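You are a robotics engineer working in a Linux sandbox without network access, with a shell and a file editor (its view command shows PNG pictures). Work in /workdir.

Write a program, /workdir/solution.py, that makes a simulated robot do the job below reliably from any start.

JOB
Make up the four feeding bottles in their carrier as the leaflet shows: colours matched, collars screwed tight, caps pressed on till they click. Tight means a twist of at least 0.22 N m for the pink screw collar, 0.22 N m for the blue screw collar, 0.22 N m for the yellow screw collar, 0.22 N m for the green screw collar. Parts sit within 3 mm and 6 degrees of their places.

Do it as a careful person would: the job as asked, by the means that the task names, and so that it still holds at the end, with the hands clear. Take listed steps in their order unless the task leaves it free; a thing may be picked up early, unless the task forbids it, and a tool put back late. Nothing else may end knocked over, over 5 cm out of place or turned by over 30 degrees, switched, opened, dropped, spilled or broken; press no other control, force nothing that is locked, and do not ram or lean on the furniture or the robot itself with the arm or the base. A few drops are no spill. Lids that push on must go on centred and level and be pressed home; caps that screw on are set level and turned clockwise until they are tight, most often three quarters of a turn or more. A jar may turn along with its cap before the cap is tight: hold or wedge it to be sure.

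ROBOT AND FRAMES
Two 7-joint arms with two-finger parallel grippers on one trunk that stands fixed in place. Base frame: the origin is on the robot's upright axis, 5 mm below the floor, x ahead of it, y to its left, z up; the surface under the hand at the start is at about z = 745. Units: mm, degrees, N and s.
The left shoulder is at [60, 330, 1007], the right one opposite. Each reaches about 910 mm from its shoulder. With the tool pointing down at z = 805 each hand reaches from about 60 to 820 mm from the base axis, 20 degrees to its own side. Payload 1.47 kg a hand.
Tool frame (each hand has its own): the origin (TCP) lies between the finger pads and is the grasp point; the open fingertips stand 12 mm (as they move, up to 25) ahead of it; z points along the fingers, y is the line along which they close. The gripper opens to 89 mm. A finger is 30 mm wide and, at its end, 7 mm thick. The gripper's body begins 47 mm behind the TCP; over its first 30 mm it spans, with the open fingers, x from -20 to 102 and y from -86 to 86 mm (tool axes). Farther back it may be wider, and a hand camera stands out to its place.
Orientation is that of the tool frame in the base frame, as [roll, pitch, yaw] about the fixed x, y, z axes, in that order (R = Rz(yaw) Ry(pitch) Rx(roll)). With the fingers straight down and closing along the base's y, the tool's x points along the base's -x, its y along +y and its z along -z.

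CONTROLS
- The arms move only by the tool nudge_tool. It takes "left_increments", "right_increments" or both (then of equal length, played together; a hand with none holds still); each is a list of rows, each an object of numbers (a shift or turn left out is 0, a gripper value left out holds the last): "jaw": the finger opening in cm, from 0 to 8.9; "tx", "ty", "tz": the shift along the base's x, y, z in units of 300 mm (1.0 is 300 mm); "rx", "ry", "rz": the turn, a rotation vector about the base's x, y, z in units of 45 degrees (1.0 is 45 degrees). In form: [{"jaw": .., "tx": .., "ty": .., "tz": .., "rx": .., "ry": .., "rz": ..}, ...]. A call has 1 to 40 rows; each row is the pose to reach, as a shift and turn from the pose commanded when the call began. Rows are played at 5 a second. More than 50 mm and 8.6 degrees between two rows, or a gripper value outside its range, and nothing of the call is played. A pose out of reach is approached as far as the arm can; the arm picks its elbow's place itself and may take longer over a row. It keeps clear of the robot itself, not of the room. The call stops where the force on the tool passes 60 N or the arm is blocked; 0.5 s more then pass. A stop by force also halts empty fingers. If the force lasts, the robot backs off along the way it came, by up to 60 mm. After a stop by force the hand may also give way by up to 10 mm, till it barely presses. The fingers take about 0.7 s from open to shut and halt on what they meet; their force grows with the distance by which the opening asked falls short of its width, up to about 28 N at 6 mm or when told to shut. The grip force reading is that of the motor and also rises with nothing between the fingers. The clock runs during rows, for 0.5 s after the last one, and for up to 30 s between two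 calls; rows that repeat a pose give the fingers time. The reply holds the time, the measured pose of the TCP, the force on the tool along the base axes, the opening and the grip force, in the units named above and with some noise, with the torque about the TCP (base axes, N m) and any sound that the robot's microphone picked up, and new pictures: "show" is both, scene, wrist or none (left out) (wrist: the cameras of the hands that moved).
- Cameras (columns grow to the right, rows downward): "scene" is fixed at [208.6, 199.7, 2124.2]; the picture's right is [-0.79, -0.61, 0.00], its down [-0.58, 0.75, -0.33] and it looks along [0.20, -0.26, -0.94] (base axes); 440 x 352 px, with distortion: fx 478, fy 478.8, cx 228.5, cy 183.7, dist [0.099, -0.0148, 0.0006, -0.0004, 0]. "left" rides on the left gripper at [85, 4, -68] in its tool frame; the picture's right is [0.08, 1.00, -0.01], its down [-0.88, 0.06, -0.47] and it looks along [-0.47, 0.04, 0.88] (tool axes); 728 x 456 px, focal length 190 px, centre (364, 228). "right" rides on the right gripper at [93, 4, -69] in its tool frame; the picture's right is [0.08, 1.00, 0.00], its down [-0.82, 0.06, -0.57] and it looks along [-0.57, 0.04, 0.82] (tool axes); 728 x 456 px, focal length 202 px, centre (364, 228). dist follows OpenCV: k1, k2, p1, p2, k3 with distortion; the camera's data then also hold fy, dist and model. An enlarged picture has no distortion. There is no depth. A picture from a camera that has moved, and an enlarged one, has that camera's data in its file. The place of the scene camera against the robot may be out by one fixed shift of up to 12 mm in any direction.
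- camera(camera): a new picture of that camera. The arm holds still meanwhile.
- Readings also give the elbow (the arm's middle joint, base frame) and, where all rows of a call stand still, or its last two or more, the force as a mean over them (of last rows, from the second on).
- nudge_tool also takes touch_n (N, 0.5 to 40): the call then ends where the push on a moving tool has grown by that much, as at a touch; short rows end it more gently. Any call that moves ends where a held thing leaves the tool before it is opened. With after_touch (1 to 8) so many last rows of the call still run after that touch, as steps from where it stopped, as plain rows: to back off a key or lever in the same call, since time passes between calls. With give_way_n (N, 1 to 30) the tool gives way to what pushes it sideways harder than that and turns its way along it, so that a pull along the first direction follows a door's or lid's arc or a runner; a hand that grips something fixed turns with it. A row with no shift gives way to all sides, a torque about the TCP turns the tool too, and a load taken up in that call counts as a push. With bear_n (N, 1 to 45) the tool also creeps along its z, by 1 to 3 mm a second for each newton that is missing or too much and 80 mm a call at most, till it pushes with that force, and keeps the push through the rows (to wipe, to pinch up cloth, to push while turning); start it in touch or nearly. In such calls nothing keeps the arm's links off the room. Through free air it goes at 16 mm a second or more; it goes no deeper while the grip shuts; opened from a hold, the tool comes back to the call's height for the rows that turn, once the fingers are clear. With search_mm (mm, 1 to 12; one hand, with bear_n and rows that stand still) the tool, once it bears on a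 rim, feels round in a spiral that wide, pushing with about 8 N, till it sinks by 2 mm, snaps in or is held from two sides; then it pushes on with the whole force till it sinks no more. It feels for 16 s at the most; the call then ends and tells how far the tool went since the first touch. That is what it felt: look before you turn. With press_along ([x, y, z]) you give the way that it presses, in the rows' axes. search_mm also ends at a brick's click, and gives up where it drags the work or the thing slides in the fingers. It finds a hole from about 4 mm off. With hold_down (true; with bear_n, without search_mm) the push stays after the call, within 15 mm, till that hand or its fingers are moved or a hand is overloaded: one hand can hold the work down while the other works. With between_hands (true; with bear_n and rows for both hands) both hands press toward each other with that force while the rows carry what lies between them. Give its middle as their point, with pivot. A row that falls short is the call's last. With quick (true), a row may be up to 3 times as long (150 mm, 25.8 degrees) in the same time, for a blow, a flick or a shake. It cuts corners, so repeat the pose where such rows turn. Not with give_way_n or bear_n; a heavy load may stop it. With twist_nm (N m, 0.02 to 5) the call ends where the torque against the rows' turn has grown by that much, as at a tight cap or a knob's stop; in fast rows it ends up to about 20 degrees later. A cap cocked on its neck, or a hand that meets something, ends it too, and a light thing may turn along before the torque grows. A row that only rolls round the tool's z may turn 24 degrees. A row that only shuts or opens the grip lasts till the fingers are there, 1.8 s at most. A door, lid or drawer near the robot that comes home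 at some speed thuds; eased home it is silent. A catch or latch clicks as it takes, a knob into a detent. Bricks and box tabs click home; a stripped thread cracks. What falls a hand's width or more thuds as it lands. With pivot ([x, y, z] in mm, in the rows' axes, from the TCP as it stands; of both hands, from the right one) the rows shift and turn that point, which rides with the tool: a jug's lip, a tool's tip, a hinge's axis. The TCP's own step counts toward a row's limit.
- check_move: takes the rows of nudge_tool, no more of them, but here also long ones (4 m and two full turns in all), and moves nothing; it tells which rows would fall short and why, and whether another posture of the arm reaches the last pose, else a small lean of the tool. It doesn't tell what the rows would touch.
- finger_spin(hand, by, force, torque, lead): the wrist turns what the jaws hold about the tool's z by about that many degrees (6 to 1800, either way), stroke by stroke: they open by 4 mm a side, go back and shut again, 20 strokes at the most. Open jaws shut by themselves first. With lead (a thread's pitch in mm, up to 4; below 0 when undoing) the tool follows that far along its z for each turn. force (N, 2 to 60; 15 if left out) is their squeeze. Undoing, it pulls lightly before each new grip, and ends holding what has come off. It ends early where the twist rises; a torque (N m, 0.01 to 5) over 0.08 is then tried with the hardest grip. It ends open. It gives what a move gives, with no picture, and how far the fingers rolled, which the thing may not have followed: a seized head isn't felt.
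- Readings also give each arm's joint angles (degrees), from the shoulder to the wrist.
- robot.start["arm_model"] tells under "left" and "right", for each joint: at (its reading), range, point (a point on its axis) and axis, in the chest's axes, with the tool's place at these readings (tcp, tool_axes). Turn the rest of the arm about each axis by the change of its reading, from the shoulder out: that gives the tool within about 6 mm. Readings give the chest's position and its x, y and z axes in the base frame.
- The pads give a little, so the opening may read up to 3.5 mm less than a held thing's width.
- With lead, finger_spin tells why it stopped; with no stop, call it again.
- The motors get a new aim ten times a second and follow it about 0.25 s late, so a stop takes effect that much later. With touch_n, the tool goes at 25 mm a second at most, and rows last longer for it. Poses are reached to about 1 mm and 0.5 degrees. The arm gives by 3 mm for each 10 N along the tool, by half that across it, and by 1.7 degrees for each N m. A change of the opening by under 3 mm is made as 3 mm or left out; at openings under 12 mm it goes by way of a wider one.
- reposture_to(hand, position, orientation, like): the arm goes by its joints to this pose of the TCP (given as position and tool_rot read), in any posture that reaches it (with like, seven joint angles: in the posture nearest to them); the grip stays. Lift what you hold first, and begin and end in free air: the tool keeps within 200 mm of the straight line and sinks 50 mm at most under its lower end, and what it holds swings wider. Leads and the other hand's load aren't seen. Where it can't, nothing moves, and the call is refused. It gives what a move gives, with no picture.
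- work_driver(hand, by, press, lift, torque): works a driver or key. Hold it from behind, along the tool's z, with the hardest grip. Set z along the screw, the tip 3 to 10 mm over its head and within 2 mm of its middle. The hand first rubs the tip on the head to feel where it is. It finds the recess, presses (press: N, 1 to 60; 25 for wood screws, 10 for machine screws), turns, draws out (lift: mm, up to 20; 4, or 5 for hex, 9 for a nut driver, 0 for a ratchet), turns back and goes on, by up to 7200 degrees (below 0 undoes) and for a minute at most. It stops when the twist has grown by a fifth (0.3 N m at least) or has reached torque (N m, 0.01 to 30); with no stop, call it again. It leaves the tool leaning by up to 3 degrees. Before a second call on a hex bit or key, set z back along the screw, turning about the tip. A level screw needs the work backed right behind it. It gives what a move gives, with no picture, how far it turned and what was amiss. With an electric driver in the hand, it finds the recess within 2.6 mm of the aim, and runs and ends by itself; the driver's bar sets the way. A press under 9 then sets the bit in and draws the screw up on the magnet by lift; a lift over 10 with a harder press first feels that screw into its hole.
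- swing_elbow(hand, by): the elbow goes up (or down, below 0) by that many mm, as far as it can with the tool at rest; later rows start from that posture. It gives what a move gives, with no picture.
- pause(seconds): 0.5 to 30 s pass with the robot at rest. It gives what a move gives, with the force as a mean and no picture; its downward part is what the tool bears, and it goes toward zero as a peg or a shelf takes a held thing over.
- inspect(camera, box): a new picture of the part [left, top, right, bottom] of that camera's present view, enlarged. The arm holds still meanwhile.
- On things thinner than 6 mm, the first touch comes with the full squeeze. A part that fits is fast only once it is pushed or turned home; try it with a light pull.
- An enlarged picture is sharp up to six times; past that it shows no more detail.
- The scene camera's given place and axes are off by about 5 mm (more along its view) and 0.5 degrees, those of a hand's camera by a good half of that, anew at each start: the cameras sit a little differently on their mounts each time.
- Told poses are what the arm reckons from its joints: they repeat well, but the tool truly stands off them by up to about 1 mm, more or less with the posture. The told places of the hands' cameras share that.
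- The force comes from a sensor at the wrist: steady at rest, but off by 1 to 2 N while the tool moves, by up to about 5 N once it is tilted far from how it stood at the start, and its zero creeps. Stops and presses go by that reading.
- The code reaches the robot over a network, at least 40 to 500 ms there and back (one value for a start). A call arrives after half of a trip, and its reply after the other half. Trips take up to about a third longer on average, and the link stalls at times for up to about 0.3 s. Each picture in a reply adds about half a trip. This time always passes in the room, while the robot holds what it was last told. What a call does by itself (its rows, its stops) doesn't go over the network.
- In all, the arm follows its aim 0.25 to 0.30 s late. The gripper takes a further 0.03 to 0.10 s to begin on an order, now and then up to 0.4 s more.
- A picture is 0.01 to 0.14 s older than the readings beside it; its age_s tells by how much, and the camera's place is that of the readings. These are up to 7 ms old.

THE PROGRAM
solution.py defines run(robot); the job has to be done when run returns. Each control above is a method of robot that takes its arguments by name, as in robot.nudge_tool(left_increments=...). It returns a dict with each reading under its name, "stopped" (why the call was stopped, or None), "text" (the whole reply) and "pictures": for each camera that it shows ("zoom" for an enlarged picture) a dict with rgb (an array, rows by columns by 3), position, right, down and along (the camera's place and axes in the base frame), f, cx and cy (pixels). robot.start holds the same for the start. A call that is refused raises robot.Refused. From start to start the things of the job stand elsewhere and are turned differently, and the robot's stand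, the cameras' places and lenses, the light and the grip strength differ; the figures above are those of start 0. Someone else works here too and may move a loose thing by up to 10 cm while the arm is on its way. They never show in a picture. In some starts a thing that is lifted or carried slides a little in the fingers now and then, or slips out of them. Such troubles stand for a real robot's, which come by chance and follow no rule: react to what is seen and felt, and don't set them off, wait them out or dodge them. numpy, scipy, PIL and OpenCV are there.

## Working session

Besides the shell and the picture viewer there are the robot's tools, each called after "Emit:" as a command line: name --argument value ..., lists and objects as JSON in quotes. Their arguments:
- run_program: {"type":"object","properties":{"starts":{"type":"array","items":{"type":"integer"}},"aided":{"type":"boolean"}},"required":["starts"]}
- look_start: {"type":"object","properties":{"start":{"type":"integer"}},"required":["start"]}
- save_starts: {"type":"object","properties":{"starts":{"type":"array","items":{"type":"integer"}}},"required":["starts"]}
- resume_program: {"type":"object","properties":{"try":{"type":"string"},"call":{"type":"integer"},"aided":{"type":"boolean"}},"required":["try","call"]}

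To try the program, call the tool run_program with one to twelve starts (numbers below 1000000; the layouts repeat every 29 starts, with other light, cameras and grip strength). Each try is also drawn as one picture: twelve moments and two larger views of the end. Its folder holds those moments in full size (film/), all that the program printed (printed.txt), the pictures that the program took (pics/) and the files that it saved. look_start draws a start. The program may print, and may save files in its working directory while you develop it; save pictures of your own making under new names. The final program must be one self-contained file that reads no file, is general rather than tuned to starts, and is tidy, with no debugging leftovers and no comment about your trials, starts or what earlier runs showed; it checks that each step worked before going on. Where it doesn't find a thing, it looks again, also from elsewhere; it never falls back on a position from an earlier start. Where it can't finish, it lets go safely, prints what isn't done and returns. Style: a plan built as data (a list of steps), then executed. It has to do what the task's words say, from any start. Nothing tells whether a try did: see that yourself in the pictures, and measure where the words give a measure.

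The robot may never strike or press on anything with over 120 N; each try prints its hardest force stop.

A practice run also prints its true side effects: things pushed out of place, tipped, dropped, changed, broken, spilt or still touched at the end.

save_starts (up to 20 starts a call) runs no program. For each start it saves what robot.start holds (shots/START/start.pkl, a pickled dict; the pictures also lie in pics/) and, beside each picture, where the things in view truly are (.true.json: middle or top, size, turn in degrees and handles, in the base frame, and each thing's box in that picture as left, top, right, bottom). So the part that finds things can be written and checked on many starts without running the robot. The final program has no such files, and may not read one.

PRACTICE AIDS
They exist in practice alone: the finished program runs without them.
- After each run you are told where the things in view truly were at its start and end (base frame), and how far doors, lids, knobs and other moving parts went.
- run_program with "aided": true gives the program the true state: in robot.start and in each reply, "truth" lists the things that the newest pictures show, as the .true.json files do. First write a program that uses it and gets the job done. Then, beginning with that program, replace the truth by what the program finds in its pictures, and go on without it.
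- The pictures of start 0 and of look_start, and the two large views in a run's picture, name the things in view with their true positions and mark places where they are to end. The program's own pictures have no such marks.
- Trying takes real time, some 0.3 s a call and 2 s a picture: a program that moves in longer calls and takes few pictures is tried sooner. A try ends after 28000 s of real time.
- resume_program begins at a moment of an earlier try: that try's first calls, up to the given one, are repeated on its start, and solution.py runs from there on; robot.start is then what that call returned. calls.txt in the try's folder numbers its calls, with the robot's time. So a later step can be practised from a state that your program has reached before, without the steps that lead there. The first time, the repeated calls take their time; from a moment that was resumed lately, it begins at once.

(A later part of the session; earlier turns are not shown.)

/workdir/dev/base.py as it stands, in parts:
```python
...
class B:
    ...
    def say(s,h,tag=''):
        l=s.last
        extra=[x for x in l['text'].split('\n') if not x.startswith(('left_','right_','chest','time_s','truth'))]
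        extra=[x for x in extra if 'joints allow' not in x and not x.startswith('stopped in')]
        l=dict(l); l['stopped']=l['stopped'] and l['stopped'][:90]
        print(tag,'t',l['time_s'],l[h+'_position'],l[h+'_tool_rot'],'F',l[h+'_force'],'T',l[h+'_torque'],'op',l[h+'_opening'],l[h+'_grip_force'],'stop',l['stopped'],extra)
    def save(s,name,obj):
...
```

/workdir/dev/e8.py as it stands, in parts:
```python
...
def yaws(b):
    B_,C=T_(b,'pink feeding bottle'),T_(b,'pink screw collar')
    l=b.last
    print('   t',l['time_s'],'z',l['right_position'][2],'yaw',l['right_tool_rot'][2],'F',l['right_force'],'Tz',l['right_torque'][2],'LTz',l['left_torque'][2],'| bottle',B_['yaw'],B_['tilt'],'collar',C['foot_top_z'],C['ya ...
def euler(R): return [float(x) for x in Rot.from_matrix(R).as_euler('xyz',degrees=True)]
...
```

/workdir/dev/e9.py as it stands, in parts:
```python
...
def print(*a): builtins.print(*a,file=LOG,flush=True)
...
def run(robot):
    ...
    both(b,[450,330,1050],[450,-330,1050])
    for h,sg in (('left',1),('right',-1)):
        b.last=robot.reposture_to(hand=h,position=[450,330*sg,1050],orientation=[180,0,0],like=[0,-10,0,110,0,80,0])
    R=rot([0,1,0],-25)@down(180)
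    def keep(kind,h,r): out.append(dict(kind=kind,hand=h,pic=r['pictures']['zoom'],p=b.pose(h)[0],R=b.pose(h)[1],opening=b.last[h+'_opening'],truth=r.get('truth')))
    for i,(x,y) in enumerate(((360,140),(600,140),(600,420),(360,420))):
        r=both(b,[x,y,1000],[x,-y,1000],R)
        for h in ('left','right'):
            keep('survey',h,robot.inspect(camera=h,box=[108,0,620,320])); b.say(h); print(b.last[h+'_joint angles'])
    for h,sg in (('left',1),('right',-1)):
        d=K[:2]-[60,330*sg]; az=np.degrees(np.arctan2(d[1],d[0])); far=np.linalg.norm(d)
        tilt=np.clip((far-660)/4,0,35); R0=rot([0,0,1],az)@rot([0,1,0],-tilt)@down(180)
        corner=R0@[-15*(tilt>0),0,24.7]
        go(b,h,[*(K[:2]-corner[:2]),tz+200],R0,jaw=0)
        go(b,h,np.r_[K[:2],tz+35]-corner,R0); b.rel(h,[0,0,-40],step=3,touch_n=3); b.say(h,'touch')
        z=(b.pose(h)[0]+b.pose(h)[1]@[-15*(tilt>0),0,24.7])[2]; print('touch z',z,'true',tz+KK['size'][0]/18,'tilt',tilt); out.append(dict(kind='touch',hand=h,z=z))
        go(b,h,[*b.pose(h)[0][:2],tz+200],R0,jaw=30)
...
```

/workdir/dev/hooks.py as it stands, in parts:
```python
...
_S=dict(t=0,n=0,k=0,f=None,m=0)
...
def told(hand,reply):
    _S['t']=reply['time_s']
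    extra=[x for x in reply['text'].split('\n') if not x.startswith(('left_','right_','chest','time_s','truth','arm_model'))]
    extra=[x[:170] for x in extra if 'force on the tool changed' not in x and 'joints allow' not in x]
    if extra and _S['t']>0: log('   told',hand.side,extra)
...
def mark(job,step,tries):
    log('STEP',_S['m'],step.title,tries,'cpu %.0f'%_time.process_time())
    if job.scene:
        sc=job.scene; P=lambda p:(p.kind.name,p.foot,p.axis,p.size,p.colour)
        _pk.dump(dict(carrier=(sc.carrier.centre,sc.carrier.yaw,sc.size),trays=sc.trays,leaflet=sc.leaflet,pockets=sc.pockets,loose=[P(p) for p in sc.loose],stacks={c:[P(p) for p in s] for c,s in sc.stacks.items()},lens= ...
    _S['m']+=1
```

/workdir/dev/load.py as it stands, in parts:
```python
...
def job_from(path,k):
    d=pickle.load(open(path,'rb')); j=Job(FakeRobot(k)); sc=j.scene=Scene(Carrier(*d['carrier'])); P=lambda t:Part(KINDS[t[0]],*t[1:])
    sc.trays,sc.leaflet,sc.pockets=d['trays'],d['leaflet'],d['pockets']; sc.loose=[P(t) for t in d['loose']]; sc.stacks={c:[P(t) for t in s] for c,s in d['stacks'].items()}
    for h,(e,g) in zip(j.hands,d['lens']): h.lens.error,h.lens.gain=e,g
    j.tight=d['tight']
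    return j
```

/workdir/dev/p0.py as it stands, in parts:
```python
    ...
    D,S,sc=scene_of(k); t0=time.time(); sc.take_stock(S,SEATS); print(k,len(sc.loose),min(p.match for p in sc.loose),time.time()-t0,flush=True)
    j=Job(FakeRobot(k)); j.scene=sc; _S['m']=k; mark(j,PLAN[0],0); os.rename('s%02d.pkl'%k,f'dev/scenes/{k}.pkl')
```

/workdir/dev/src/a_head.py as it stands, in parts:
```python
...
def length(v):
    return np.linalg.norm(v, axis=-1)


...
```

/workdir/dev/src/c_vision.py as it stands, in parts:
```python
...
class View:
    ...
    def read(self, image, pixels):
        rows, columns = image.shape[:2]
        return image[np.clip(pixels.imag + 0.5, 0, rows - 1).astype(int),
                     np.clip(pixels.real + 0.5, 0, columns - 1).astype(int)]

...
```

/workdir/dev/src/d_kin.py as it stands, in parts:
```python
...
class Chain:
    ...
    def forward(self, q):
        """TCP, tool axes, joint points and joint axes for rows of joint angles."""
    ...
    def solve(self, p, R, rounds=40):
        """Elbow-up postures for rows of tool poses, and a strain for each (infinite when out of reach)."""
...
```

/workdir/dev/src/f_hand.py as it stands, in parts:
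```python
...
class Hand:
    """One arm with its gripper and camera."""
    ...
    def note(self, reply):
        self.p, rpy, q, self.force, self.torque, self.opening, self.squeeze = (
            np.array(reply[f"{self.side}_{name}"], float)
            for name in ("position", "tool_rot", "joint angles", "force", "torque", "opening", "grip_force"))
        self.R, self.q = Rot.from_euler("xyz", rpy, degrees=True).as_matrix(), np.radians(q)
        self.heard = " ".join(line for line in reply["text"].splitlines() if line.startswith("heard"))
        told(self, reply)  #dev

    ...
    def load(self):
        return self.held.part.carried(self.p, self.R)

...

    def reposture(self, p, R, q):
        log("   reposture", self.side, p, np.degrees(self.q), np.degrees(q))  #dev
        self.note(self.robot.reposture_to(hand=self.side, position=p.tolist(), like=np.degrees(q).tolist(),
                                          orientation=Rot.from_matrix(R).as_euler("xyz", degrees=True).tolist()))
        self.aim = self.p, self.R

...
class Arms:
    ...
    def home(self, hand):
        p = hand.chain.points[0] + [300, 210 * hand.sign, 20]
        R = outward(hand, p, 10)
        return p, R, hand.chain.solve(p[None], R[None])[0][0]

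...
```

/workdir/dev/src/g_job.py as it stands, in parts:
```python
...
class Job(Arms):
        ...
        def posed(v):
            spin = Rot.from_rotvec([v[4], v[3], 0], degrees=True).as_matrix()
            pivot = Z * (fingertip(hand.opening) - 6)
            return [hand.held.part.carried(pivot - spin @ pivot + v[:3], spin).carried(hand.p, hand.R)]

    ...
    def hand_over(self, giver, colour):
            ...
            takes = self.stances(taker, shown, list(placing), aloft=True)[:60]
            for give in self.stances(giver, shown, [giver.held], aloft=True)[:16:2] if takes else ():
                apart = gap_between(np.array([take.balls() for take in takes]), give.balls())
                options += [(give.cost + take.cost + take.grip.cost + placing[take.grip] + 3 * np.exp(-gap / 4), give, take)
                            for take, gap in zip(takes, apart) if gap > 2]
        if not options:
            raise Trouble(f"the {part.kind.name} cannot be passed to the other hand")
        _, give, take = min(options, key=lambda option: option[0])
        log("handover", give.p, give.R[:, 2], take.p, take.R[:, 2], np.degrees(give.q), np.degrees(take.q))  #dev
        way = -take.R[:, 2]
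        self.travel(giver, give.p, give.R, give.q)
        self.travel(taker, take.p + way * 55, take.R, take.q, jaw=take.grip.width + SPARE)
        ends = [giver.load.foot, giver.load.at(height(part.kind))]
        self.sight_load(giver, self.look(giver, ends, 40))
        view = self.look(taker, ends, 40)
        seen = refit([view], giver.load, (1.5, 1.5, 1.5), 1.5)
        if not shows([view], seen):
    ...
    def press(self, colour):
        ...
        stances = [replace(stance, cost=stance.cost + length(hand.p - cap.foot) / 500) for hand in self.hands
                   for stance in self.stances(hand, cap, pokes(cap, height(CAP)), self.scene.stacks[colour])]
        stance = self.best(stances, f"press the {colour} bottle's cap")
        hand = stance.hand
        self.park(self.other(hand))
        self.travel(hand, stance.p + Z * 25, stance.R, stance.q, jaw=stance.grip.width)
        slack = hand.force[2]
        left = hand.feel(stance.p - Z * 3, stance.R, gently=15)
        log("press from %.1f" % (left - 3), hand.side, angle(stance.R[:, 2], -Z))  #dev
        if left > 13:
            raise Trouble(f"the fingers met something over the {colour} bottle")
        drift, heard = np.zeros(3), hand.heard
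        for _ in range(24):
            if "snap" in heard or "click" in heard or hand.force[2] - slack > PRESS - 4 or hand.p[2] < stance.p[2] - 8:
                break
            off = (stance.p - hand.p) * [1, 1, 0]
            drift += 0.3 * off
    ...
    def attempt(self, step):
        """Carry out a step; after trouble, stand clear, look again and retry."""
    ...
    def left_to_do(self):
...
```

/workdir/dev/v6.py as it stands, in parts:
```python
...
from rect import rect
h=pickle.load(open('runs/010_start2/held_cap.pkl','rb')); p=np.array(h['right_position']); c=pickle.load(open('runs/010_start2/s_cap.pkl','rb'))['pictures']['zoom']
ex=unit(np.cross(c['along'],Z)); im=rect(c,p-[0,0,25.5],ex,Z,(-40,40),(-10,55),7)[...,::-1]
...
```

```bash
cd /workdir && cat dev/src/c_vision.py
```

```text
# ---------------------------------------------------------------- seeing

@dataclass
class Lens:
    """What has been learnt about a hand camera: the error of its mount and its colour cast."""
    error: np.ndarray = field(default_factory=lambda: np.zeros(6))
    gain: np.ndarray = field(default_factory=lambda: np.ones(3))


def edge_field(rgb):
    """Edges as complex numbers: the angle is twice that of the edge's normal, size 1 is barely visible."""
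    rgb = cv2.GaussianBlur(rgb, (0, 0), 0.8)
    slope = (cv2.Sobel(rgb, -1, 1, 0) + 1j * cv2.Sobel(rgb, -1, 0, 1)) / 8
    edges = (slope ** 2).mean(-1)
    return (edges / (2.5 * np.median(np.abs(edges)) + (0.3 + rgb.mean(-1) / 200) ** 2)).astype(np.complex64)


def soften(edges, blur):
    edges = edges / (np.abs(edges) + 4)
    return cv2.GaussianBlur(edges.real, (0, 0), blur) + 1j * cv2.GaussianBlur(edges.imag, (0, 0), blur)


class View:
    """One picture with its camera; pixels are complex numbers (column + i row)."""

    def __init__(self, picture, lens, blinds=()):
        self.lens, self.rgb, self.f = lens, np.float32(picture["rgb"]), picture["f"]
        self.centre = complex(picture["cx"] - 0.5, picture["cy"] - 0.5)
        self.told = np.array(picture["position"]), np.array([picture[k] for k in ("right", "down", "along")]).T
        self.open = np.pad(np.ones(np.subtract(self.rgb.shape[:2], 6), np.float32), 3)
        for *point, radius in blinds:
            if (point - self.eye) @ self.axes[:, 2] > 1.5 * radius:
                rim = self.pixels(point + circle(1, 0.5) * (radius + 1.5) @ frame(unit(point - self.eye)).T)
                cv2.fillConvexPoly(self.open, np.int32(np.c_[rim.real, rim.imag]), 0)
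        self.edges = edge_field(self.rgb) * self.open

    @property
    def eye(self):
        return self.told[0] + self.told[1] @ self.lens.error[:3]

    @property
    def axes(self):
        return self.told[1] @ Rot.from_rotvec(self.lens.error[3:], degrees=True).as_matrix()

    def pixels(self, points):
        local = (points - self.eye.astype(points.dtype)) @ self.axes.astype(points.dtype)
        return self.centre + self.f * (local[..., 0] + 1j * local[..., 1]) / np.maximum(local[..., 2], 1)

    def read(self, image, pixels):
        rows, columns = image.shape[:2]
        return image[np.clip(pixels.imag + 0.5, 0, rows - 1).astype(int),
                     np.clip(pixels.real + 0.5, 0, columns - 1).astype(int)]

    def trust(self, points):
        """How well the picture shows each point: best from close by, not at all where it is blind."""
        return self.read(self.open, self.pixels(points)) * (300 / length(points - self.eye)) ** 4

    def hsv(self):
        return cv2.split(cv2.cvtColor(cv2.blur(self.rgb, (3, 3)) * np.float32(self.lens.gain), cv2.COLOR_RGB2HSV))

    def likeness(self, colour):
        """How much each pixel looks like a colour, or like white for None."""
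        hue, saturation, value = self.hsv()
        if colour is None:
            return np.exp(-(saturation / 0.22) ** 2) * value / np.percentile(value, 99.5)
        off = (hue - HUES[colour] + 180) % 360 - 180
        return np.exp(-(off / 28) ** 2) * np.tanh((saturation / 0.42) ** 2) * np.minimum(value / 40, 1)


def facing(foot, axis, eye):
    """Axes of a part (or of a stack of poses) with x toward an eye."""
    return frame(axis, np.cross(axis, eye - foot) + 1e-6)


class Trace:
    """One part's outline in one view, with the picture's edges sampled across it."""

    STEP = 0.15

    def __init__(self, view, part, cover, reach):
        axes = facing(part.foot, part.axis, view.eye)
        local, tangents = outline(part.kind, (view.eye - part.foot) @ axes / part.size)
        points = part.foot + local * part.size @ axes.T
        shown = view.read(view.open, view.pixels(points)) > 0
        for other in cover:
            shown[shown] = ~other.hides(points[shown], view.eye)
        self.view, self.side, self.local, points = view, axes[:, 1], local[shown], points[shown]
        self.pixels = view.pixels(points)
        across = unit(np.cross(tangents[shown] @ axes.T, points - view.eye))
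        normal = 1j * (view.pixels(points + 0.1 * tangents[shown] @ axes.T) - self.pixels) + 1e-9
        self.normal = normal * ((view.pixels(points + across) - self.pixels) / normal).real
        self.peaks = self.edge_peaks(int(reach / self.STEP))

    def edge_peaks(self, count):
        """Strength (0 to 1) of the edges that run along the outline, at each step across it."""
        if not len(self.pixels):
            return np.zeros((0, 2 * count + 1), np.float32)
        at = np.complex64(self.pixels[:, None] + self.normal[:, None] * self.STEP * np.arange(-count - 1, count + 2))
        edges = cv2.remap(self.view.edges[..., None].view(np.float32), at[..., None].view(np.float32), None,
                          cv2.INTER_CUBIC).view(np.complex64)[..., 0]
        power = np.maximum((edges * (np.abs(self.normal) / self.normal)[:, None] ** 2).real - 0.6 * np.abs(edges), 0)
        peak = (power[:, 1:-1] > power[:, :-2]) & (power[:, 1:-1] >= power[:, 2:])
        return np.float32(peak * (power ** 1.5 / (power ** 1.5 + 2))[:, 1:-1])

    def offsets(self, part):
        """How far, across itself, the outline moves when the part takes another pose."""
        points = part.foot + self.local * part.size @ frame(part.axis, self.side).T
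        return ((self.view.pixels(points) - self.pixels) / self.normal).real


def spread_peaks(peaks, blur):
    """Each peak widened to a bell, keeping the highest where bells overlap."""
    out = peaks.copy()
    for k in range(1, min(int(2.5 * blur / Trace.STEP) + 1, peaks.shape[1])):
        bell = np.float32(np.exp(-0.5 * (k * Trace.STEP / blur) ** 2))
        np.maximum(out[:, k:], peaks[:, :-k] * bell, out=out[:, k:])
        np.maximum(out[:, :-k], peaks[:, k:] * bell, out=out[:, :-k])
    return out


def fit(views, posed, spread, cover=()):
    """Lay outlines on the pictures' edges.

    posed(values) gives the parts for some free values, each expected within about its spread of zero.
    Returns the parts at the best values, each with its match.
    """
    spread, x, random = np.array(spread, float), np.zeros(len(spread)), np.random.default_rng(0)
    grain = max(0.3, 0.6 * min(length(posed(x)[0].foot - view.eye) / view.f for view in views))
    for reach, blurs in ((12, (4, 3, 2, 1.5, 1)), (4, (1.5, 1)), (4, ())):
        parts = posed(x * spread)
        traces = [(i, Trace(view, part, [*cover, *(p for p in parts if p is not part)], reach))
                  for view in views for i, part in enumerate(parts)]
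        peaks = np.vstack([trace.peaks for _, trace in traces])
        if len(peaks) < 15:
            return [replace(part, match=0.0) for part in parts]
        nudged = [posed((x + 0.01 * e) * spread) for e in np.eye(len(x))]
        J = np.array([np.concatenate([trace.offsets(n[i]) for i, trace in traces]) for n in nudged]).T * 100
        across = (np.arange(peaks.shape[1]) - peaks.shape[1] // 2) * Trace.STEP
        step, scatter = np.zeros(len(x)), np.eye(len(x)) * (reach / 12) ** 3
        for blur in blurs:
            tries = np.vstack([step, random.multivariate_normal(step, scatter, 150 * len(x))])
            few = slice(None, None, len(peaks) // 300 + 1)
            table = np.pad(spread_peaks(peaks[few], min(blur * grain, 2))[:, 1:-1], ((0, 0), (1, 1)))
            cells = np.clip((tries @ J[few].T - across[0]) / Trace.STEP + 0.5, 0, len(across) - 1).astype(int)
            score = table[np.arange(len(table)), cells].mean(1) - 0.004 * ((x + tries) ** 2).sum(1)
            best = tries[np.argsort(-score)[:8 * len(x)]]
            step, scatter = best[0], np.atleast_2d(np.cov(best.T)) + 1e-4 * np.eye(len(x))
        for _ in range(8):
            pull = peaks * np.exp(-0.5 * ((across - (J @ step)[:, None]) / (1.3 * grain)) ** 2)
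            weight, target = pull.max(1), across[pull.argmax(1)]
            step = np.linalg.solve(J.T * weight @ J + 2 * np.eye(len(x)), J.T * weight @ target - 2 * x)
        x = x + step
    owner = np.concatenate([np.full(len(trace.peaks), i) for i, trace in traces])
    return [replace(part, match=weight[owner == i].sum() / max((owner == i).sum(), 15))
            for i, part in enumerate(posed(x * spread))]


def refit(views, part, shift, lean=0.01, cover=()):
    """Fit one part's place and lean, given how far each may be off."""
    return fit(views, lambda v: [part.moved(v[:3], v[3:])], [*shift, lean, lean], cover)[0]


def colour_share(views, maps, points):
    """The mean of per-view likeness maps at points, weighted by how well each view shows them."""
    trust = np.array([view.trust(points) for view in views])
    seen = np.array([view.read(image, view.pixels(points)) for view, image in zip(views, maps)])
    return (trust * seen).sum(0) / (trust.sum(0) + 0.02)


def core_points(kind, size, foot, axis):
    ring = (circle(1, 1.1) * kind.core[0] + Z * kind.core[1]) * size
    return foot[..., None, :] + ring @ np.swapaxes(frame(axis), -1, -2)


def shows(views, part):
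    """Whether a fitted part is really there, going by its outline and its colour."""
    points = core_points(part.kind, part.size, part.foot, part.axis)
    seen = points[sum(view.trust(points) for view in views) > 0]
    share = colour_share(views, [view.likeness(part.colour) for view in views], seen).sum() / max(len(seen), 1)
    log("shows", part.kind.name, part.colour, part.foot, "tilt %.1f match %.2f colour %.2f" % (part.tilt, part.match, share))  #dev
    keep(views, part)  #dev
    return part.match > 0.36 and share > (0.05 if part.kind is BOTTLE else 0.25)


def search(views, kind, size, colour, spots, tilts, count):
    """The likeliest poses of a kind of part that rests at one of the tilts over one of the spots."""
    maps = [view.likeness(colour) for view in views]
    busy = [cv2.blur(np.abs(soften(view.edges, 1.5)) ** 2, (int(view.f / 6),) * 2) for view in views]
    feet, axes = [], []
    for tilt in tilts:
        heads = leaning(tilt, np.linspace(0, 360, int(45 * np.sin(np.radians(tilt))) + 1, endpoint=False))
        cores = spots + Z * size * (rest_height(kind, tilt) + kind.core[1] * heads[0, 2])
        share = colour_share(views, maps, core_points(kind, size, cores - Z * size * kind.core[1], Z)).mean(1)
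        share *= np.tanh(colour_share(views, busy, cores) / 0.035) ** 2
        cores = cores[np.argsort(-share)[:int(40000 / len(heads) ** 0.9)]]
        feet.append((cores[:, None] - heads * size * kind.core[1]).reshape(-1, 3))
        axes.append(np.tile(heads, (len(cores), 1)))
    feet, axes = np.vstack(feet), np.vstack(axes)
    middles = feet + axes * size * height(kind) / 2
    total, weight = np.zeros(len(feet)), np.full(len(feet), 0.05)
    for view in views:
        trust = view.trust(middles)
        near = trust > 0.1
        table = outlines(kind)[(angle(axes[near], view.eye - middles[near]) / 5).astype(int)]
        table = table @ np.float32(size * facing(feet[near], axes[near], view.eye).transpose(0, 2, 1))[:, None]
        points = np.float32(feet[near])[:, None] + table[:, 0]
        pixels = view.pixels(points)
        run = view.pixels(points + table[:, 1]) - pixels + 1e-6
        total[near] -= trust[near] * (view.read(soften(view.edges, 1.0), pixels) * np.conj(run) / run).real.mean(1)
        weight[near] += trust[near] * view.read(view.open, pixels).mean(1)
    score = total / weight * np.sqrt(colour_share(views, maps, core_points(kind, size, feet, axes)).mean(1))
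    found = []
    for _ in range(count):
        i = score.argmax()
        found.append(Part(kind, feet[i], axes[i], size, colour, score[i]))
        score[(length(middles - middles[i]) < 15) & (axes @ axes[i] > 0.85)] = -1
    return found


CELL, CHART = 3.0, ((120, 1170), (-750, 750))


def chart(views, z, draw):
    """A plan of the level z, as the mean over views of draw(view, its pixels of the plan's cells)."""
    x, y = np.meshgrid(np.arange(*CHART[0], CELL), np.arange(*CHART[1], CELL))
    points = np.dstack([x, y, np.full_like(x, z)])
    trust = [cv2.erode(view.trust(points), np.ones((5, 5))) for view in views]
    return sum(t * draw(view, view.pixels(points)) for t, view in zip(trust, views)) / (sum(trust) + 0.01)


def draw_edges(view, pixels):
    flat = cv2.remap(cv2.blur(view.rgb, (2, 2)), np.float32(pixels.real + 0.5), np.float32(pixels.imag + 0.5),
                     cv2.INTER_LINEAR, borderMode=cv2.BORDER_REFLECT)
    return soften(edge_field(flat), 0.5)


def stamp_on(plan, points, weights, yaws, allowed=True):
    """Best score, place and yaw of a pattern of weighted points on a plan; complex weights are edges."""
    half, best = int(length(points).max() / CELL) + 2, (-np.inf,)
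    for yaw in yaws:
        cells = np.round(points @ turn(Z, yaw)[:2, :2].T / CELL).astype(int) + half
        stamp = np.zeros((2 * half + 1,) * 2, np.complex64)
        np.add.at(stamp, (cells[:, 1], cells[:, 0]), weights * np.exp(2j * np.radians(yaw) * np.iscomplexobj(weights)))
        score = allowed * sum(cv2.filter2D(np.float32(part(plan)), -1, part(stamp), borderType=cv2.BORDER_CONSTANT)
                              for part in (np.real, np.imag)) / np.abs(weights).sum()
        row, column = np.unravel_index(score.argmax(), score.shape)
        if score[row, column] > best[0]:
            best = score[row, column], np.array([CHART[0][0] + column * CELL, CHART[1][0] + row * CELL]), yaw
    return best


@dataclass
class Carrier:
    centre: np.ndarray      # on the table
    yaw: float
    size: float
    match: float = 0.0

    def rings(self):
        feet = self.centre + self.size * (leaning(90, self.yaw + 45 + 90 * np.arange(4)) * PITCH * 2 ** 0.5 + Z * PLATE)
        return [Part(RING, foot, Z, self.size) for foot in feet]

    def refit(self, views, shift, yaw, size=1e-5, cover=()):
        rings = fit(views, lambda v: Carrier(self.centre + v[:3], self.yaw + v[3], self.size + v[4]).rings(),
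                    [*shift, yaw, size], cover)
        across, size = rings[0].foot - rings[1].foot, rings[0].size
        return Carrier(np.mean([ring.foot for ring in rings], 0) - Z * PLATE * size,
                       np.degrees(np.arctan2(across[1], across[0])), size, np.mean([ring.match for ring in rings]))


def spot_carrier(views, table, sizes):
    """The carrier's four rings in whichever view shows them best, for a guess of the table's height."""
    out, best = circle(31, 3), []
    for view, size in product(views, sizes):
        plan = chart([view], table + size * (PLATE + height(RING)), draw_edges)
        points = np.vstack([ring.foot + out * RING.core[0] * size for ring in Carrier(0 * Z, 0, size).rings()])
        score, place, yaw = stamp_on(plan, points[:, :2], np.tile((out @ [1, 1j, 0]) ** 2, 4), range(-45, 45, 5))
        best.append((score, Carrier(np.array([*place, table]), yaw, size, score), view))
    return max(best, key=lambda b: b[0])[1:]


def calibrate(lens, views, carrier, plate=None):
    """Find a camera's mount error from views of the carrier from several sides; returns the carrier.

    plate is the height of the carrier's plate where a touch has told it.
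    """
    def jostled(start, v):
        spin = Rot.from_rotvec(v[3:], degrees=True).as_matrix()
        return [replace(r, foot=start.centre + v[:3] + spin @ (r.foot - start.centre), axis=spin @ Z)
                for r in start.rings()]

    def marks(view, rings):
        return view.pixels(np.array([ring.at(z) for ring in rings for z in (0, height(RING))]))

    def misses(v):
        lens.error = v[:6]
        rings = Carrier(v[6:9], *v[9:]).rings()
        off = np.concatenate([(marks(view, rings) - seen) * length(view.eye - v[6:9]) / view.f for view, seen in good])
        level = (v[8] - carrier.centre[2]) / 30 if plate is None else v[8] + PLATE * v[10] - plate
        return np.r_[off.real, off.imag, v[:3] / 8, v[3:6] * 1.2, level]

    good = []
    for view in views:
        rough = carrier.refit([view], (5, 5, 5), 1.5)
        rings = fit([view], lambda v: jostled(rough, v), [1, 1, 1, 0.5, 0.5, 0.3])
        if np.median([ring.match for ring in rings]) > 0.5:
            good.append((view, marks(view, rings)))
    if len(good) < 3:
        raise Trouble("the carrier is not where it was seen")
    v = least_squares(misses, np.r_[lens.error, carrier.centre, carrier.yaw, carrier.size], x_scale="jac").x
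    if np.abs(misses(v)).max() > 2:
        lens.error = np.zeros(6)
        raise Trouble("the views of the carrier disagree")
    return Carrier(v[6:9], *v[9:], 1.0)
```

```bash
cd /workdir && cat > dev/dry.py <<'EOF'
# kinematic dry run: no vision, no contact
exec(open('/workdir/dev/load.py').read())
import traceback
class Dry(FakeRobot):
    def __init__(s,k):
        super().__init__(k); s.t=0; s.calls=0; s.pics=0; s.st={}
    def setup(s,job):
        s.job=job
        for h in job.hands:
            p,R,q=job.home(h); s.st[h.side]=dict(p=p,R=R,q=q,jaw=89.,f=0.,h=h); 
        for h in job.hands: h.note(s.reply()); h.aim=h.p,h.R
    def reply(s,stopped=None,text=''):
        r=dict(stopped=stopped,text=text,time_s=s.t)
        for k,v in s.st.items():
            r.update({k+'_position':v['p'],k+'_tool_rot':Rot.from_matrix(v['R']).as_euler('xyz',degrees=True),k+'_joint angles':np.degrees(v['q']),k+'_force':[0,0,0],k+'_torque':[0,0,0],k+'_opening':v['jaw'],k+'_grip_force':v['f']})
        return r
    def track(s,v,p,R):
        c=v['h'].chain; q=v['q'][None].copy(); m=s.start['arm_model'][v['h'].side]; lo,hi=np.radians(m['range']).T
        for i in range(12):
            at,tool,pts,axes=c.forward(q)
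            e=np.r_[(p-at[0])/300,Rot.from_matrix(R@tool[0].T).as_rotvec()]
            if length(e)<1e-3: break
            J=np.concatenate([np.cross(axes,at[:,None]-pts)/300,axes],2)[0]
            q[0]=np.clip(q[0]+J@np.linalg.solve(J.T@J+1e-3*np.eye(6),e),lo,hi)
        v['q']=q[0]; return length(e)<0.01
    def nudge_tool(s,left_increments=None,right_increments=None,**kw):
        side='left' if left_increments else 'right'; rows=left_increments or right_increments; v=s.st[side]; p0,R0=v['p'],v['R']; s.calls+=1
        assert len(rows)<=40
        for r in rows:
            p=p0+300*np.array([r['tx'],r['ty'],r['tz']]); R=Rot.from_rotvec(45*np.array([r['rx'],r['ry'],r['rz']]),degrees=True).as_matrix()@R0
            d=length(p-v['p']); a=np.degrees(Rot.from_matrix(R@v['R'].T).magnitude()); assert d<50 and a<8.6,(d,a)
            s.t+=max(0.2,d/25 if 'touch_n' in kw else 0)
            if not s.track(v,p,R):
                log('!!! unreachable',side,p,R[:,2],np.degrees(v['q'])); at,tool,_,_=v['h'].chain.forward(v['q'][None]); v['p'],v['R']=at[0],tool[0]; break
            v['p'],v['R']=p,R
            if 'jaw' in r: v['jaw']=r['jaw']*10; v['f']=0
        s.t+=0.8
        return s.reply(text='heard: snap')
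    def reposture_to(s,hand,position,orientation,like):
        v=s.st[hand]; v['p']=np.array(position); v['R']=Rot.from_euler('xyz',orientation,degrees=True).as_matrix(); v['q']=np.radians(like); s.track(v,v['p'],v['R']); s.t+=4
        return s.reply()
def told(h,r): _S['t']=r['time_s']
def mark(job,step,tries): log('STEP',step.title,tries,'cpu %.0f'%time.process_time())
def fit(views,posed,spread,cover=()): return [replace(p,match=0.7) for p in posed(np.zeros(len(spread)))]
def shows(v,p): return True
def _zoom(self,box,blinds): self.robot.pics+=1; self.robot.t+=0.5; return None
Hand.zoom=_zoom
def _has(self,grip):
    v=self.robot.st[self.side]; v['jaw']=grip.width; v['f']=20; self.note(self.robot.reply()); return True
Hand.has=_has
Job.look_again=lambda s:None
Job.wind=lambda s,*a:0.6
_log=log
def log(*a):
    if a[0] in ('choice','STEP','TROUBLE','twist','slide','handover','press from') or str(a[0]).startswith(('!!!','   reposture','   short')): 
        if a[0]!='STEP' or a[2] or V: _log(*a)
FakeRobot=Dry
V='-v' in sys.argv
for k in [int(a) for a in sys.argv[1:] if a.isdigit()]:
    print('=====',k); t0=time.process_time()
    j=job_from(f'dev/scenes/{k}.pkl',k); r=j.hands[0].robot; r.setup(j)
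    for st in PLAN[2:]:
        if not j.attempt(replace(st,tries=2)): break
    print('left',len(j.left_to_do()),'sim %.0f calls %d pics %d cpu %.0f'%(r.t,r.calls,r.pics,time.process_time()-t0))
EOF
OMP_NUM_THREADS=1 timeout 500 python3 dev/dry.py 0 -v 2>&1 | tail -70 | cut -c1-230
```

```text
   0.0 STEP have the carrier within reach 0 cpu 0
   0.0 STEP stand a bottle in its pocket 0 cpu 4
   0.0 choice 0.33 [685.06  91.   748.27] 0.00 left 12.00 56.34 160 0.03 pink
  25.2 STEP stand a bottle in its pocket 0 cpu 5
  25.2 choice 0.03 [ 641.89 -289.6   749.85] 0.00 right 0.00 56.34 180 0.01 blue
  58.9 STEP stand a bottle in its pocket 0 cpu 6
  58.9 choice 0.16 [686.02 255.04 749.43] 0.00 left 0.00 56.34 130 0.12 yellow
  93.5 STEP stand a bottle in its pocket 0 cpu 7
  93.5 choice 0.05 [ 630.8  -508.33  750.12] 0.00 right 0.00 56.34 160 0.02 green
 127.8 STEP put in a vent tube 0 cpu 8
 127.8 choice 0.88 [ 671.89 -372.45  753.4 ] 74.18 right 32.00 23.26 180 0.24 pink
 162.5 STEP put in a vent tube 0 cpu 10
 162.5 choice 0.05 [ 569.4  -409.05  750.16] 0.61 right 0.00 23.26 170 0.03 blue
 188.7 STEP put in a vent tube 0 cpu 11
 188.7 choice 0.07 [627.84 132.03 748.93] 0.38 left 0.00 23.26 160 0.03 yellow
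 219.4 STEP put in a vent tube 0 cpu 12
 219.4 choice 0.17 [679.74 184.18 749.78] 1.00 left 0.00 23.26 170 0.05 green
 245.2 STEP put on a teat 0 cpu 13
 245.2 choice 0.20 [467.72 118.99 748.59] 0.00 right 0.00 33.72 190 0.10 pink
 276.7 STEP put on a teat 0 cpu 15
 276.7 choice 0.24 [ 519.02 -356.42  749.54] 0.00 right 0.00 33.72 230 0.22 blue
 302.8 STEP put on a teat 0 cpu 16
 302.8 choice 0.26 [547.54 180.15 748.75] 0.00 left 0.00 33.72 120 0.21 yellow
 334.1 STEP put on a teat 0 cpu 17
 334.1 choice 0.30 [ 403.19 -406.66  750.41] 0.00 right 0.00 33.72 170 0.28 green
 364.5 STEP screw on a collar 0 cpu 18
 364.5 choice 0.22 [ 528.65 -291.32  749.81] 0.00 right 0.00 58.26 190 0.11 pink
 390.2 twist pink 2.62 left [-0.17 -0.97 -0.17] [659.76 -52.14 821.2 ] [   9.28   66.7     7.94   64.3    78.28   76.96 -129.39] turner tilt 0.00 8
 434.3 STEP screw on a collar 0 cpu 20
 434.3 choice 0.61 [531.7  276.21 749.58] 0.00 right 22.00 58.26 240 0.17 blue
 471.2 twist blue 2.96 right [-0.34  0.93 -0.17] [ 632.06 -160.17  834.01] [ -10.91   65.54    7.97   63.6    59.04  100.21 -132.43] turner tilt 22.00 9
 506.7 STEP screw on a collar 0 cpu 21
 506.7 choice 0.16 [488.71 211.89 749.55] 0.00 left 0.00 58.26 160 0.11 yellow
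 541.2 twist yellow 2.19 right [ 0.63 -0.75 -0.17] [559.92 -24.81 821.2 ] [ 60.51  55.06  -7.41  85.04 -67.25  88.24 140.08] turner tilt 0.00 9
 581.7 STEP screw on a collar 0 cpu 24
 581.7 choice 0.23 [ 427.26 -311.82  749.9 ] 0.00 right 0.00 58.26 170 0.21 green
 609.3 twist green 1.90 left [ 0.86  0.5  -0.05] [ 527.5  -129.03  831.63] [ 71.69  64.34  -8.18  71.49 -76.96  88.34 135.09] turner tilt 0.00 12
 649.3 STEP press on a cap 0 cpu 26
 649.3 choice 0.14 [ 592.22 -344.67  750.58] 0.00 right 0.00 57.08 180 0.04 pink
 693.4 STEP press on a cap 0 cpu 28
 693.4 choice 0.12 [535.15 113.88 748.89] 0.00 right 0.00 57.08 220 0.10 blue
 730.7 STEP press on a cap 0 cpu 30
 730.7 choice 0.09 [616.4  209.55 749.94] 0.00 left 0.00 57.08 140 0.05 yellow
 771.3 STEP press on a cap 0 cpu 31
 771.3 choice 0.16 [ 468.81 -455.46  750.64] 0.00 right 0.00 57.08 170 0.14 green
===== 0
left 0 sim 817 calls 310 pics 72 cpu 32
```

```bash
cd /workdir && (OMP_NUM_THREADS=1 timeout 550 python3 dev/dry.py 1 5 7 8 14 > /tmp/d1.txt 2>&1 & OMP_NUM_THREADS=1 timeout 550 python3 dev/dry.py 17 18 19 23 > /tmp/d2.txt 2>&1; wait); cat /tmp/d1.txt /tmp/d2.txt | awk '!($2=="choice" && $3<0.7)' | cut -c1-200
```

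```text
===== 1
left 0 sim 839 calls 317 pics 74 cpu 32
===== 5
put in a vent tube: there is no clear spot to look from
put in a vent tube: no tube was found that a hand can take
put in a vent tube: no tube was found that a hand can take
left 21 sim 276 calls 104 pics 24 cpu 17
===== 7
left 0 sim 835 calls 317 pics 74 cpu 36
===== 8
put in a vent tube: no tube was found that a hand can take
put in a vent tube: no tube was found that a hand can take
left 21 sim 222 calls 83 pics 21 cpu 13
===== 14
put in a vent tube: no tube was found that a hand can take
put in a vent tube: no tube was found that a hand can take
left 21 sim 256 calls 93 pics 23 cpu 16
 58.00 23.10 170 0.33 pink
 427.3 twist pink 3.72 left [-0.   -0.98 -0.17] [723.88  -1.11 830.14] [   5.02   68.74    7.98   59.26   80.85   73.09 -126.28] turner tilt 32.00 8
 427.3 !!! unreachable left [696.53  10.64 970.14] [-0.21 -0.57 -0.79] [  1.73  68.22  54.9   29.52 -12.41  89.24 -28.64]
 430.4    short left [723.88  -1.11 955.14] [690.92  12.24 967.61] 62.21
 430.4    reposture left [ 723.88   -1.11 1000.14] [  1.73  68.22  54.9   29.52 -12.41  89.24 -28.64] [   5.02   68.74    7.98   59.26   80.85   73.09 -126.28]
 501.3 twist blue 4.13 right [ 0.    0.98 -0.17] [ 720.86 -113.51  830.14] [  -6.01   66.17    7.94   63.79   74.82   81.24 -128.65] turner tilt 32.00 6
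 501.3 !!! unreachable right [ 690.27 -119.14  970.14] [-0.23  0.33 -0.92] [  3.94  68.95  55.89  15.61 -28.84 107.63 -17.63]
 504.0    short right [ 720.86 -113.51  955.14] [ 683.7  -118.91  969.09] 83.03
 504.0    reposture right [ 720.86 -113.51 1000.14] [  3.94  68.95  55.89  15.61 -28.84 107.63 -17.63] [  -6.01   66.17    7.94   63.79   74.82   81.24 -128.65]
 572.8 twist yellow 2.12 right [ 0.63 -0.75 -0.17] [621.63   0.17 817.42] [ 56.62  66.71  -8.1   64.64 -68.09  88.66 131.19] turner tilt 0.00 10
 645.0 twist green 1.94 left [ 0.86  0.5  -0.05] [ 615.1  -107.8   827.75] [ 62.75  69.72  -8.44  62.3  -81.94  82.63 131.3 ] turner tilt 0.00 12
 116.8 choice 1.60 [ 738.9  -207.02  750.69] 73.85 right 58.00 22.50 160 0.31 pink
 137.4 TROUBLE put in a vent tube there is no clear spot to look from
 153.9 STEP put in a vent tube 1 cpu 42
 153.9 choice 7.61 [754.28 481.66 809.41] 135.98 left 110.00 43.56 0 1.39 green
 166.6 handover [ 474.08   -0.62 1052.43] [-0.32 -0.83 -0.46] [ 470.    -41.17 1071.82] [ 0.    0.77 -0.64] [ 14.72   9.68   0.68 108.08  63.16  82.31  79.81] [ 18.23  -8.97  -0.51 122.54  55.72  61.8
 268.8 TROUBLE put in a vent tube no tube was found that a hand can take
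 276.1 STEP put in a vent tube 1 cpu 49
 276.1 TROUBLE put in a vent tube no tube was found that a hand can take
 121.4 choice 1.30 [687.41 334.18 750.84] 75.70 left 45.00 22.51 180 0.33 pink
 161.0 choice 6.44 [ 642.1  -164.08  756.65] 81.67 right 110.00 43.57 0 0.26 blue
 179.6 handover [ 474.08    0.64 1046.05] [-0.32  0.83 -0.46] [ 470.     41.19 1065.45] [ 0.   -0.77 -0.64] [ 14.73  10.02   0.7  108.57  63.28  81.89  79.09] [ 18.33  -8.64  -0.49 123.11  56.14  61.3
 179.6 !!! unreachable right [ 599.66 -146.6  1046.05] [-0.44  0.18 -0.88] [  3.99  48.86  20.89  34.75   3.76 119.08  44.87]
 181.6    short right [ 474.08    0.64 1046.05] [ 591.19 -148.23 1041.24] 68.46
 181.6    reposture right [ 474.08    0.64 1076.05] [  3.99  48.86  20.89  34.75   3.76 119.08  44.87] [ 14.73  10.02   0.7  108.57  63.28  81.89  79.09]
 421.5 twist pink 2.08 right [-0.34  0.94 -0.05] [632.7    9.33 812.75] [   4.31   74.53    8.76   55.93   72.7    92.85 -130.08] turner tilt 0.00 12
 496.9 twist yellow 2.88 left [-0.34 -0.93 -0.17] [624.49 120.5  827.56] [  -7.35   63.77    7.97   67.96   61.35   96.28 -133.72] turner tilt 22.00 10
 563.6 twist blue 2.16 left [ 0.63  0.75 -0.17] [529.69   5.18 815.17] [ 64.38  55.94  -7.6   84.4  -64.2   90.39 140.86] turner tilt 0.00 9
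 626.6 twist green 2.17 right [ 0.75 -0.63 -0.17] [521.26 110.73 815.17] [ 70.28  67.3   -8.14  63.83 -65.6   91.49 131.62] turner tilt 0.00 9
 117.0 choice 1.87 [ 794.59 -201.5   739.44] 75.51 right 58.00 22.55 220 0.60 green
 162.9 !!! unreachable right [658.7  -55.37 986.91] [ 0.08 -0.08 -0.99] [ 175.    -52.3  -116.88   57.35  -51.68   91.82   15.76]
 166.3    short right [665.56 -37.04 986.91] [667.97 -77.84 986.91] 7.12
 166.3    reposture right [ 665.56  -37.04 1016.91] [ 175.    -52.3  -116.88   57.35  -51.68   91.82   15.76] [25.72 46.19  0.1  62.82 -0.08 70.99 -4.16]
 214.7 TROUBLE put in a vent tube no tube was found that a hand can take
 221.6 STEP put in a vent tube 1 cpu 97
 221.6 TROUBLE put in a vent tube no tube was found that a hand can take
   0.0 choice 0.74 [ 761.72 -109.78  752.02] 0.00 right 32.00 55.71 200 0.09 pink
 133.6 choice 4.76 [851.17 477.59 827.82] 179.47 left 148.00 8.23 170 0.13 green
 146.4 handover [ 471.51   20.64 1034.77] [-0.18 -0.97 -0.18] [ 470.    -51.87 1056.76] [ 0.    0.94 -0.34] [  9.01   7.95   0.82 122.49  81.56  83.92  69.01] [ 10.22  -5.96  -0.43 129.86  78.1   71.0
 249.6 TROUBLE put in a vent tube no tube was found that a hand can take
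 256.3 STEP put in a vent tube 1 cpu 113
 256.3 TROUBLE put in a vent tube no tube was found that a hand can take
===== 17
left 0 sim 845 calls 318 pics 74 cpu 36
===== 18
put on a teat: the right hand was held up on its way
put on a teat: the right hand was held up on its way
left 17 sim 357 calls 136 pics 33 cpu 19
===== 19
put in a vent tube: there is no clear spot to look from
put in a vent tube: no tube was found that a hand can take
put in a vent tube: no tube was found that a hand can take
left 21 sim 254 calls 94 pics 22 cpu 12
===== 23
left 0 sim 806 calls 313 pics 74 cpu 32
.89] [ 0.  1. -0.] [  9.72   5.52   0.63 132.84  97.71  83.12   1.18] [  4.21   4.7    0.55 133.9   93.56  86.8    1.3 ]
 426.5 twist pink 2.63 left [-0.63 -0.75 -0.17] [556.66  60.28 827.95] [   1.16   67.3     7.99   60.97   53.44  106.49 -134.4 ] turner tilt 22.00 12
 495.4 twist blue 2.33 right [-0.63  0.75 -0.17] [547.87 -45.34 815.67] [   2.46   67.02    8.09   63.52   53.92  104.11 -135.76] turner tilt 12.00 11
 572.6 twist yellow 2.18 right [ 0.75 -0.63 -0.17] [452.01  68.11 815.67] [ 75.64  54.55  -7.53  86.85 -63.37  90.77 142.08] turner tilt 0.00 9
 648.4 twist green 2.24 left [ 0.63  0.75 -0.17] [444.18 -36.54 827.95] [ 74.22  54.33  -7.59  84.78 -56.9   97.03 142.  ] turner tilt 12.00 12
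 117.0 choice 1.61 [713.9  -38.36 739.53] 77.01 right 58.00 20.47 10 0.44 yellow
 155.1 choice 2.49 [466.27 416.51 743.6 ] 76.50 left 58.00 20.47 190 0.90 green
 338.9 !!! unreachable right [ 264.96  320.66 1117.  ] [ 0.2   0.07 -0.98] [ 83.45  65.88  21.89  -3.   -37.46 114.34  50.37]
 344.5    short right [264.96 320.66 820.51] [ 216.78  297.49 1065.77] 7.55
 344.5 TROUBLE put on a teat the right hand was held up on its way
 344.5 !!! unreachable right [ 216.78  297.49 1125.77] [ 0.24 -0.   -0.97] [ 80.63  52.16  11.51  14.4  -24.8  111.43  52.81]
 345.7    short right [ 359.87 -539.92 1027.  ] [ 211.31  285.59 1117.91] 59.96
 345.7    reposture right [ 359.87 -539.92 1155.77] [ 80.63  52.16  11.51  14.4  -24.8  111.43  52.81] [-34.99 -30.09  -0.   137.74  -0.    62.36  -0.02]
 351.3 STEP put on a teat 1 cpu 54
 351.3 choice 0.75 [306.09 335.63 738.95] 0.00 right 12.00 29.67 200 0.30 pink
 351.3 !!! unreachable right [ 264.96  320.66 1117.  ] [ 0.2   0.07 -0.98] [-83.78 -39.74 137.17  50.23  18.53  89.91  42.19]
 356.9    short right [264.96 320.66 820.51] [ 259.77  285.73 1089.26] 2.16
 356.9 TROUBLE put on a teat the right hand was held up on its way
 122.5 choice 1.25 [ 885.99 -296.75  737.17] 75.60 right 45.00 21.12 0 0.27 pink
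 157.2 choice 1.78 [799.96 296.69 739.36] 75.34 left 58.00 21.12 150 0.47 yellow
 176.4 TROUBLE put in a vent tube there is no clear spot to look from
 190.3 STEP put in a vent tube 1 cpu 65
 247.1 TROUBLE put in a vent tube no tube was found that a hand can take
 254.0 STEP put in a vent tube 1 cpu 67
 254.0 TROUBLE put in a vent tube no tube was found that a hand can take
   0.0 slide Carrier(centre=array([706.84,  92.69, 746.05]), yaw=np.float64(24.49647443515054), size=np.float64(0.9914532836165497), match=0.0) Carrier(centre=array([666.84,  82.69, 746.05]), yaw=np.f
  44.4 choice 0.80 [756.86 -82.81 749.32] 0.00 left 32.00 52.35 150 0.15 blue
 278.2 choice 1.07 [508.38 368.07 749.01] 0.00 left 22.00 31.33 210 0.36 blue
 396.7 twist green 3.72 right [ 0.    0.98 -0.17] [717.32  34.49 830.08] [   8.25   68.71    7.93   59.33   82.87   70.6  -126.37] turner tilt 32.00 8
 471.3 twist blue 4.12 left [-0.   -1.   -0.05] [707.   143.32 827.62] [ -10.22   68.02    8.42   65.43   77.3    87.8  -132.7 ] turner tilt 32.00 6
 471.3 !!! unreachable left [686.39 143.4  967.62] [-0.26 -0.34 -0.9 ] [  0.09  60.36  28.82  29.91  -0.89 102.32 -25.28]
 473.8    short left [707.   143.32 952.62] [680.55 144.37 965.16] 87.65
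 473.8    reposture left [707.   143.32 997.62] [  0.09  60.36  28.82  29.91  -0.89 102.32 -25.28] [ -10.22   68.02    8.42   65.43   77.3    87.8  -132.7 ]
 543.4 twist yellow 2.49 left [ 0.63  0.75 -0.17] [621.52  26.05 818.18] [ 55.28  62.06  -7.85  72.94 -69.82  86.39 134.46] turner tilt 0.00 8
 612.9 twist pink 1.93 right [ 0.86 -0.5  -0.05] [607.57 127.92 827.62] [ 64.    73.35  -8.65  55.82 -80.23  84.13 128.42] turner tilt 0.00 12
```

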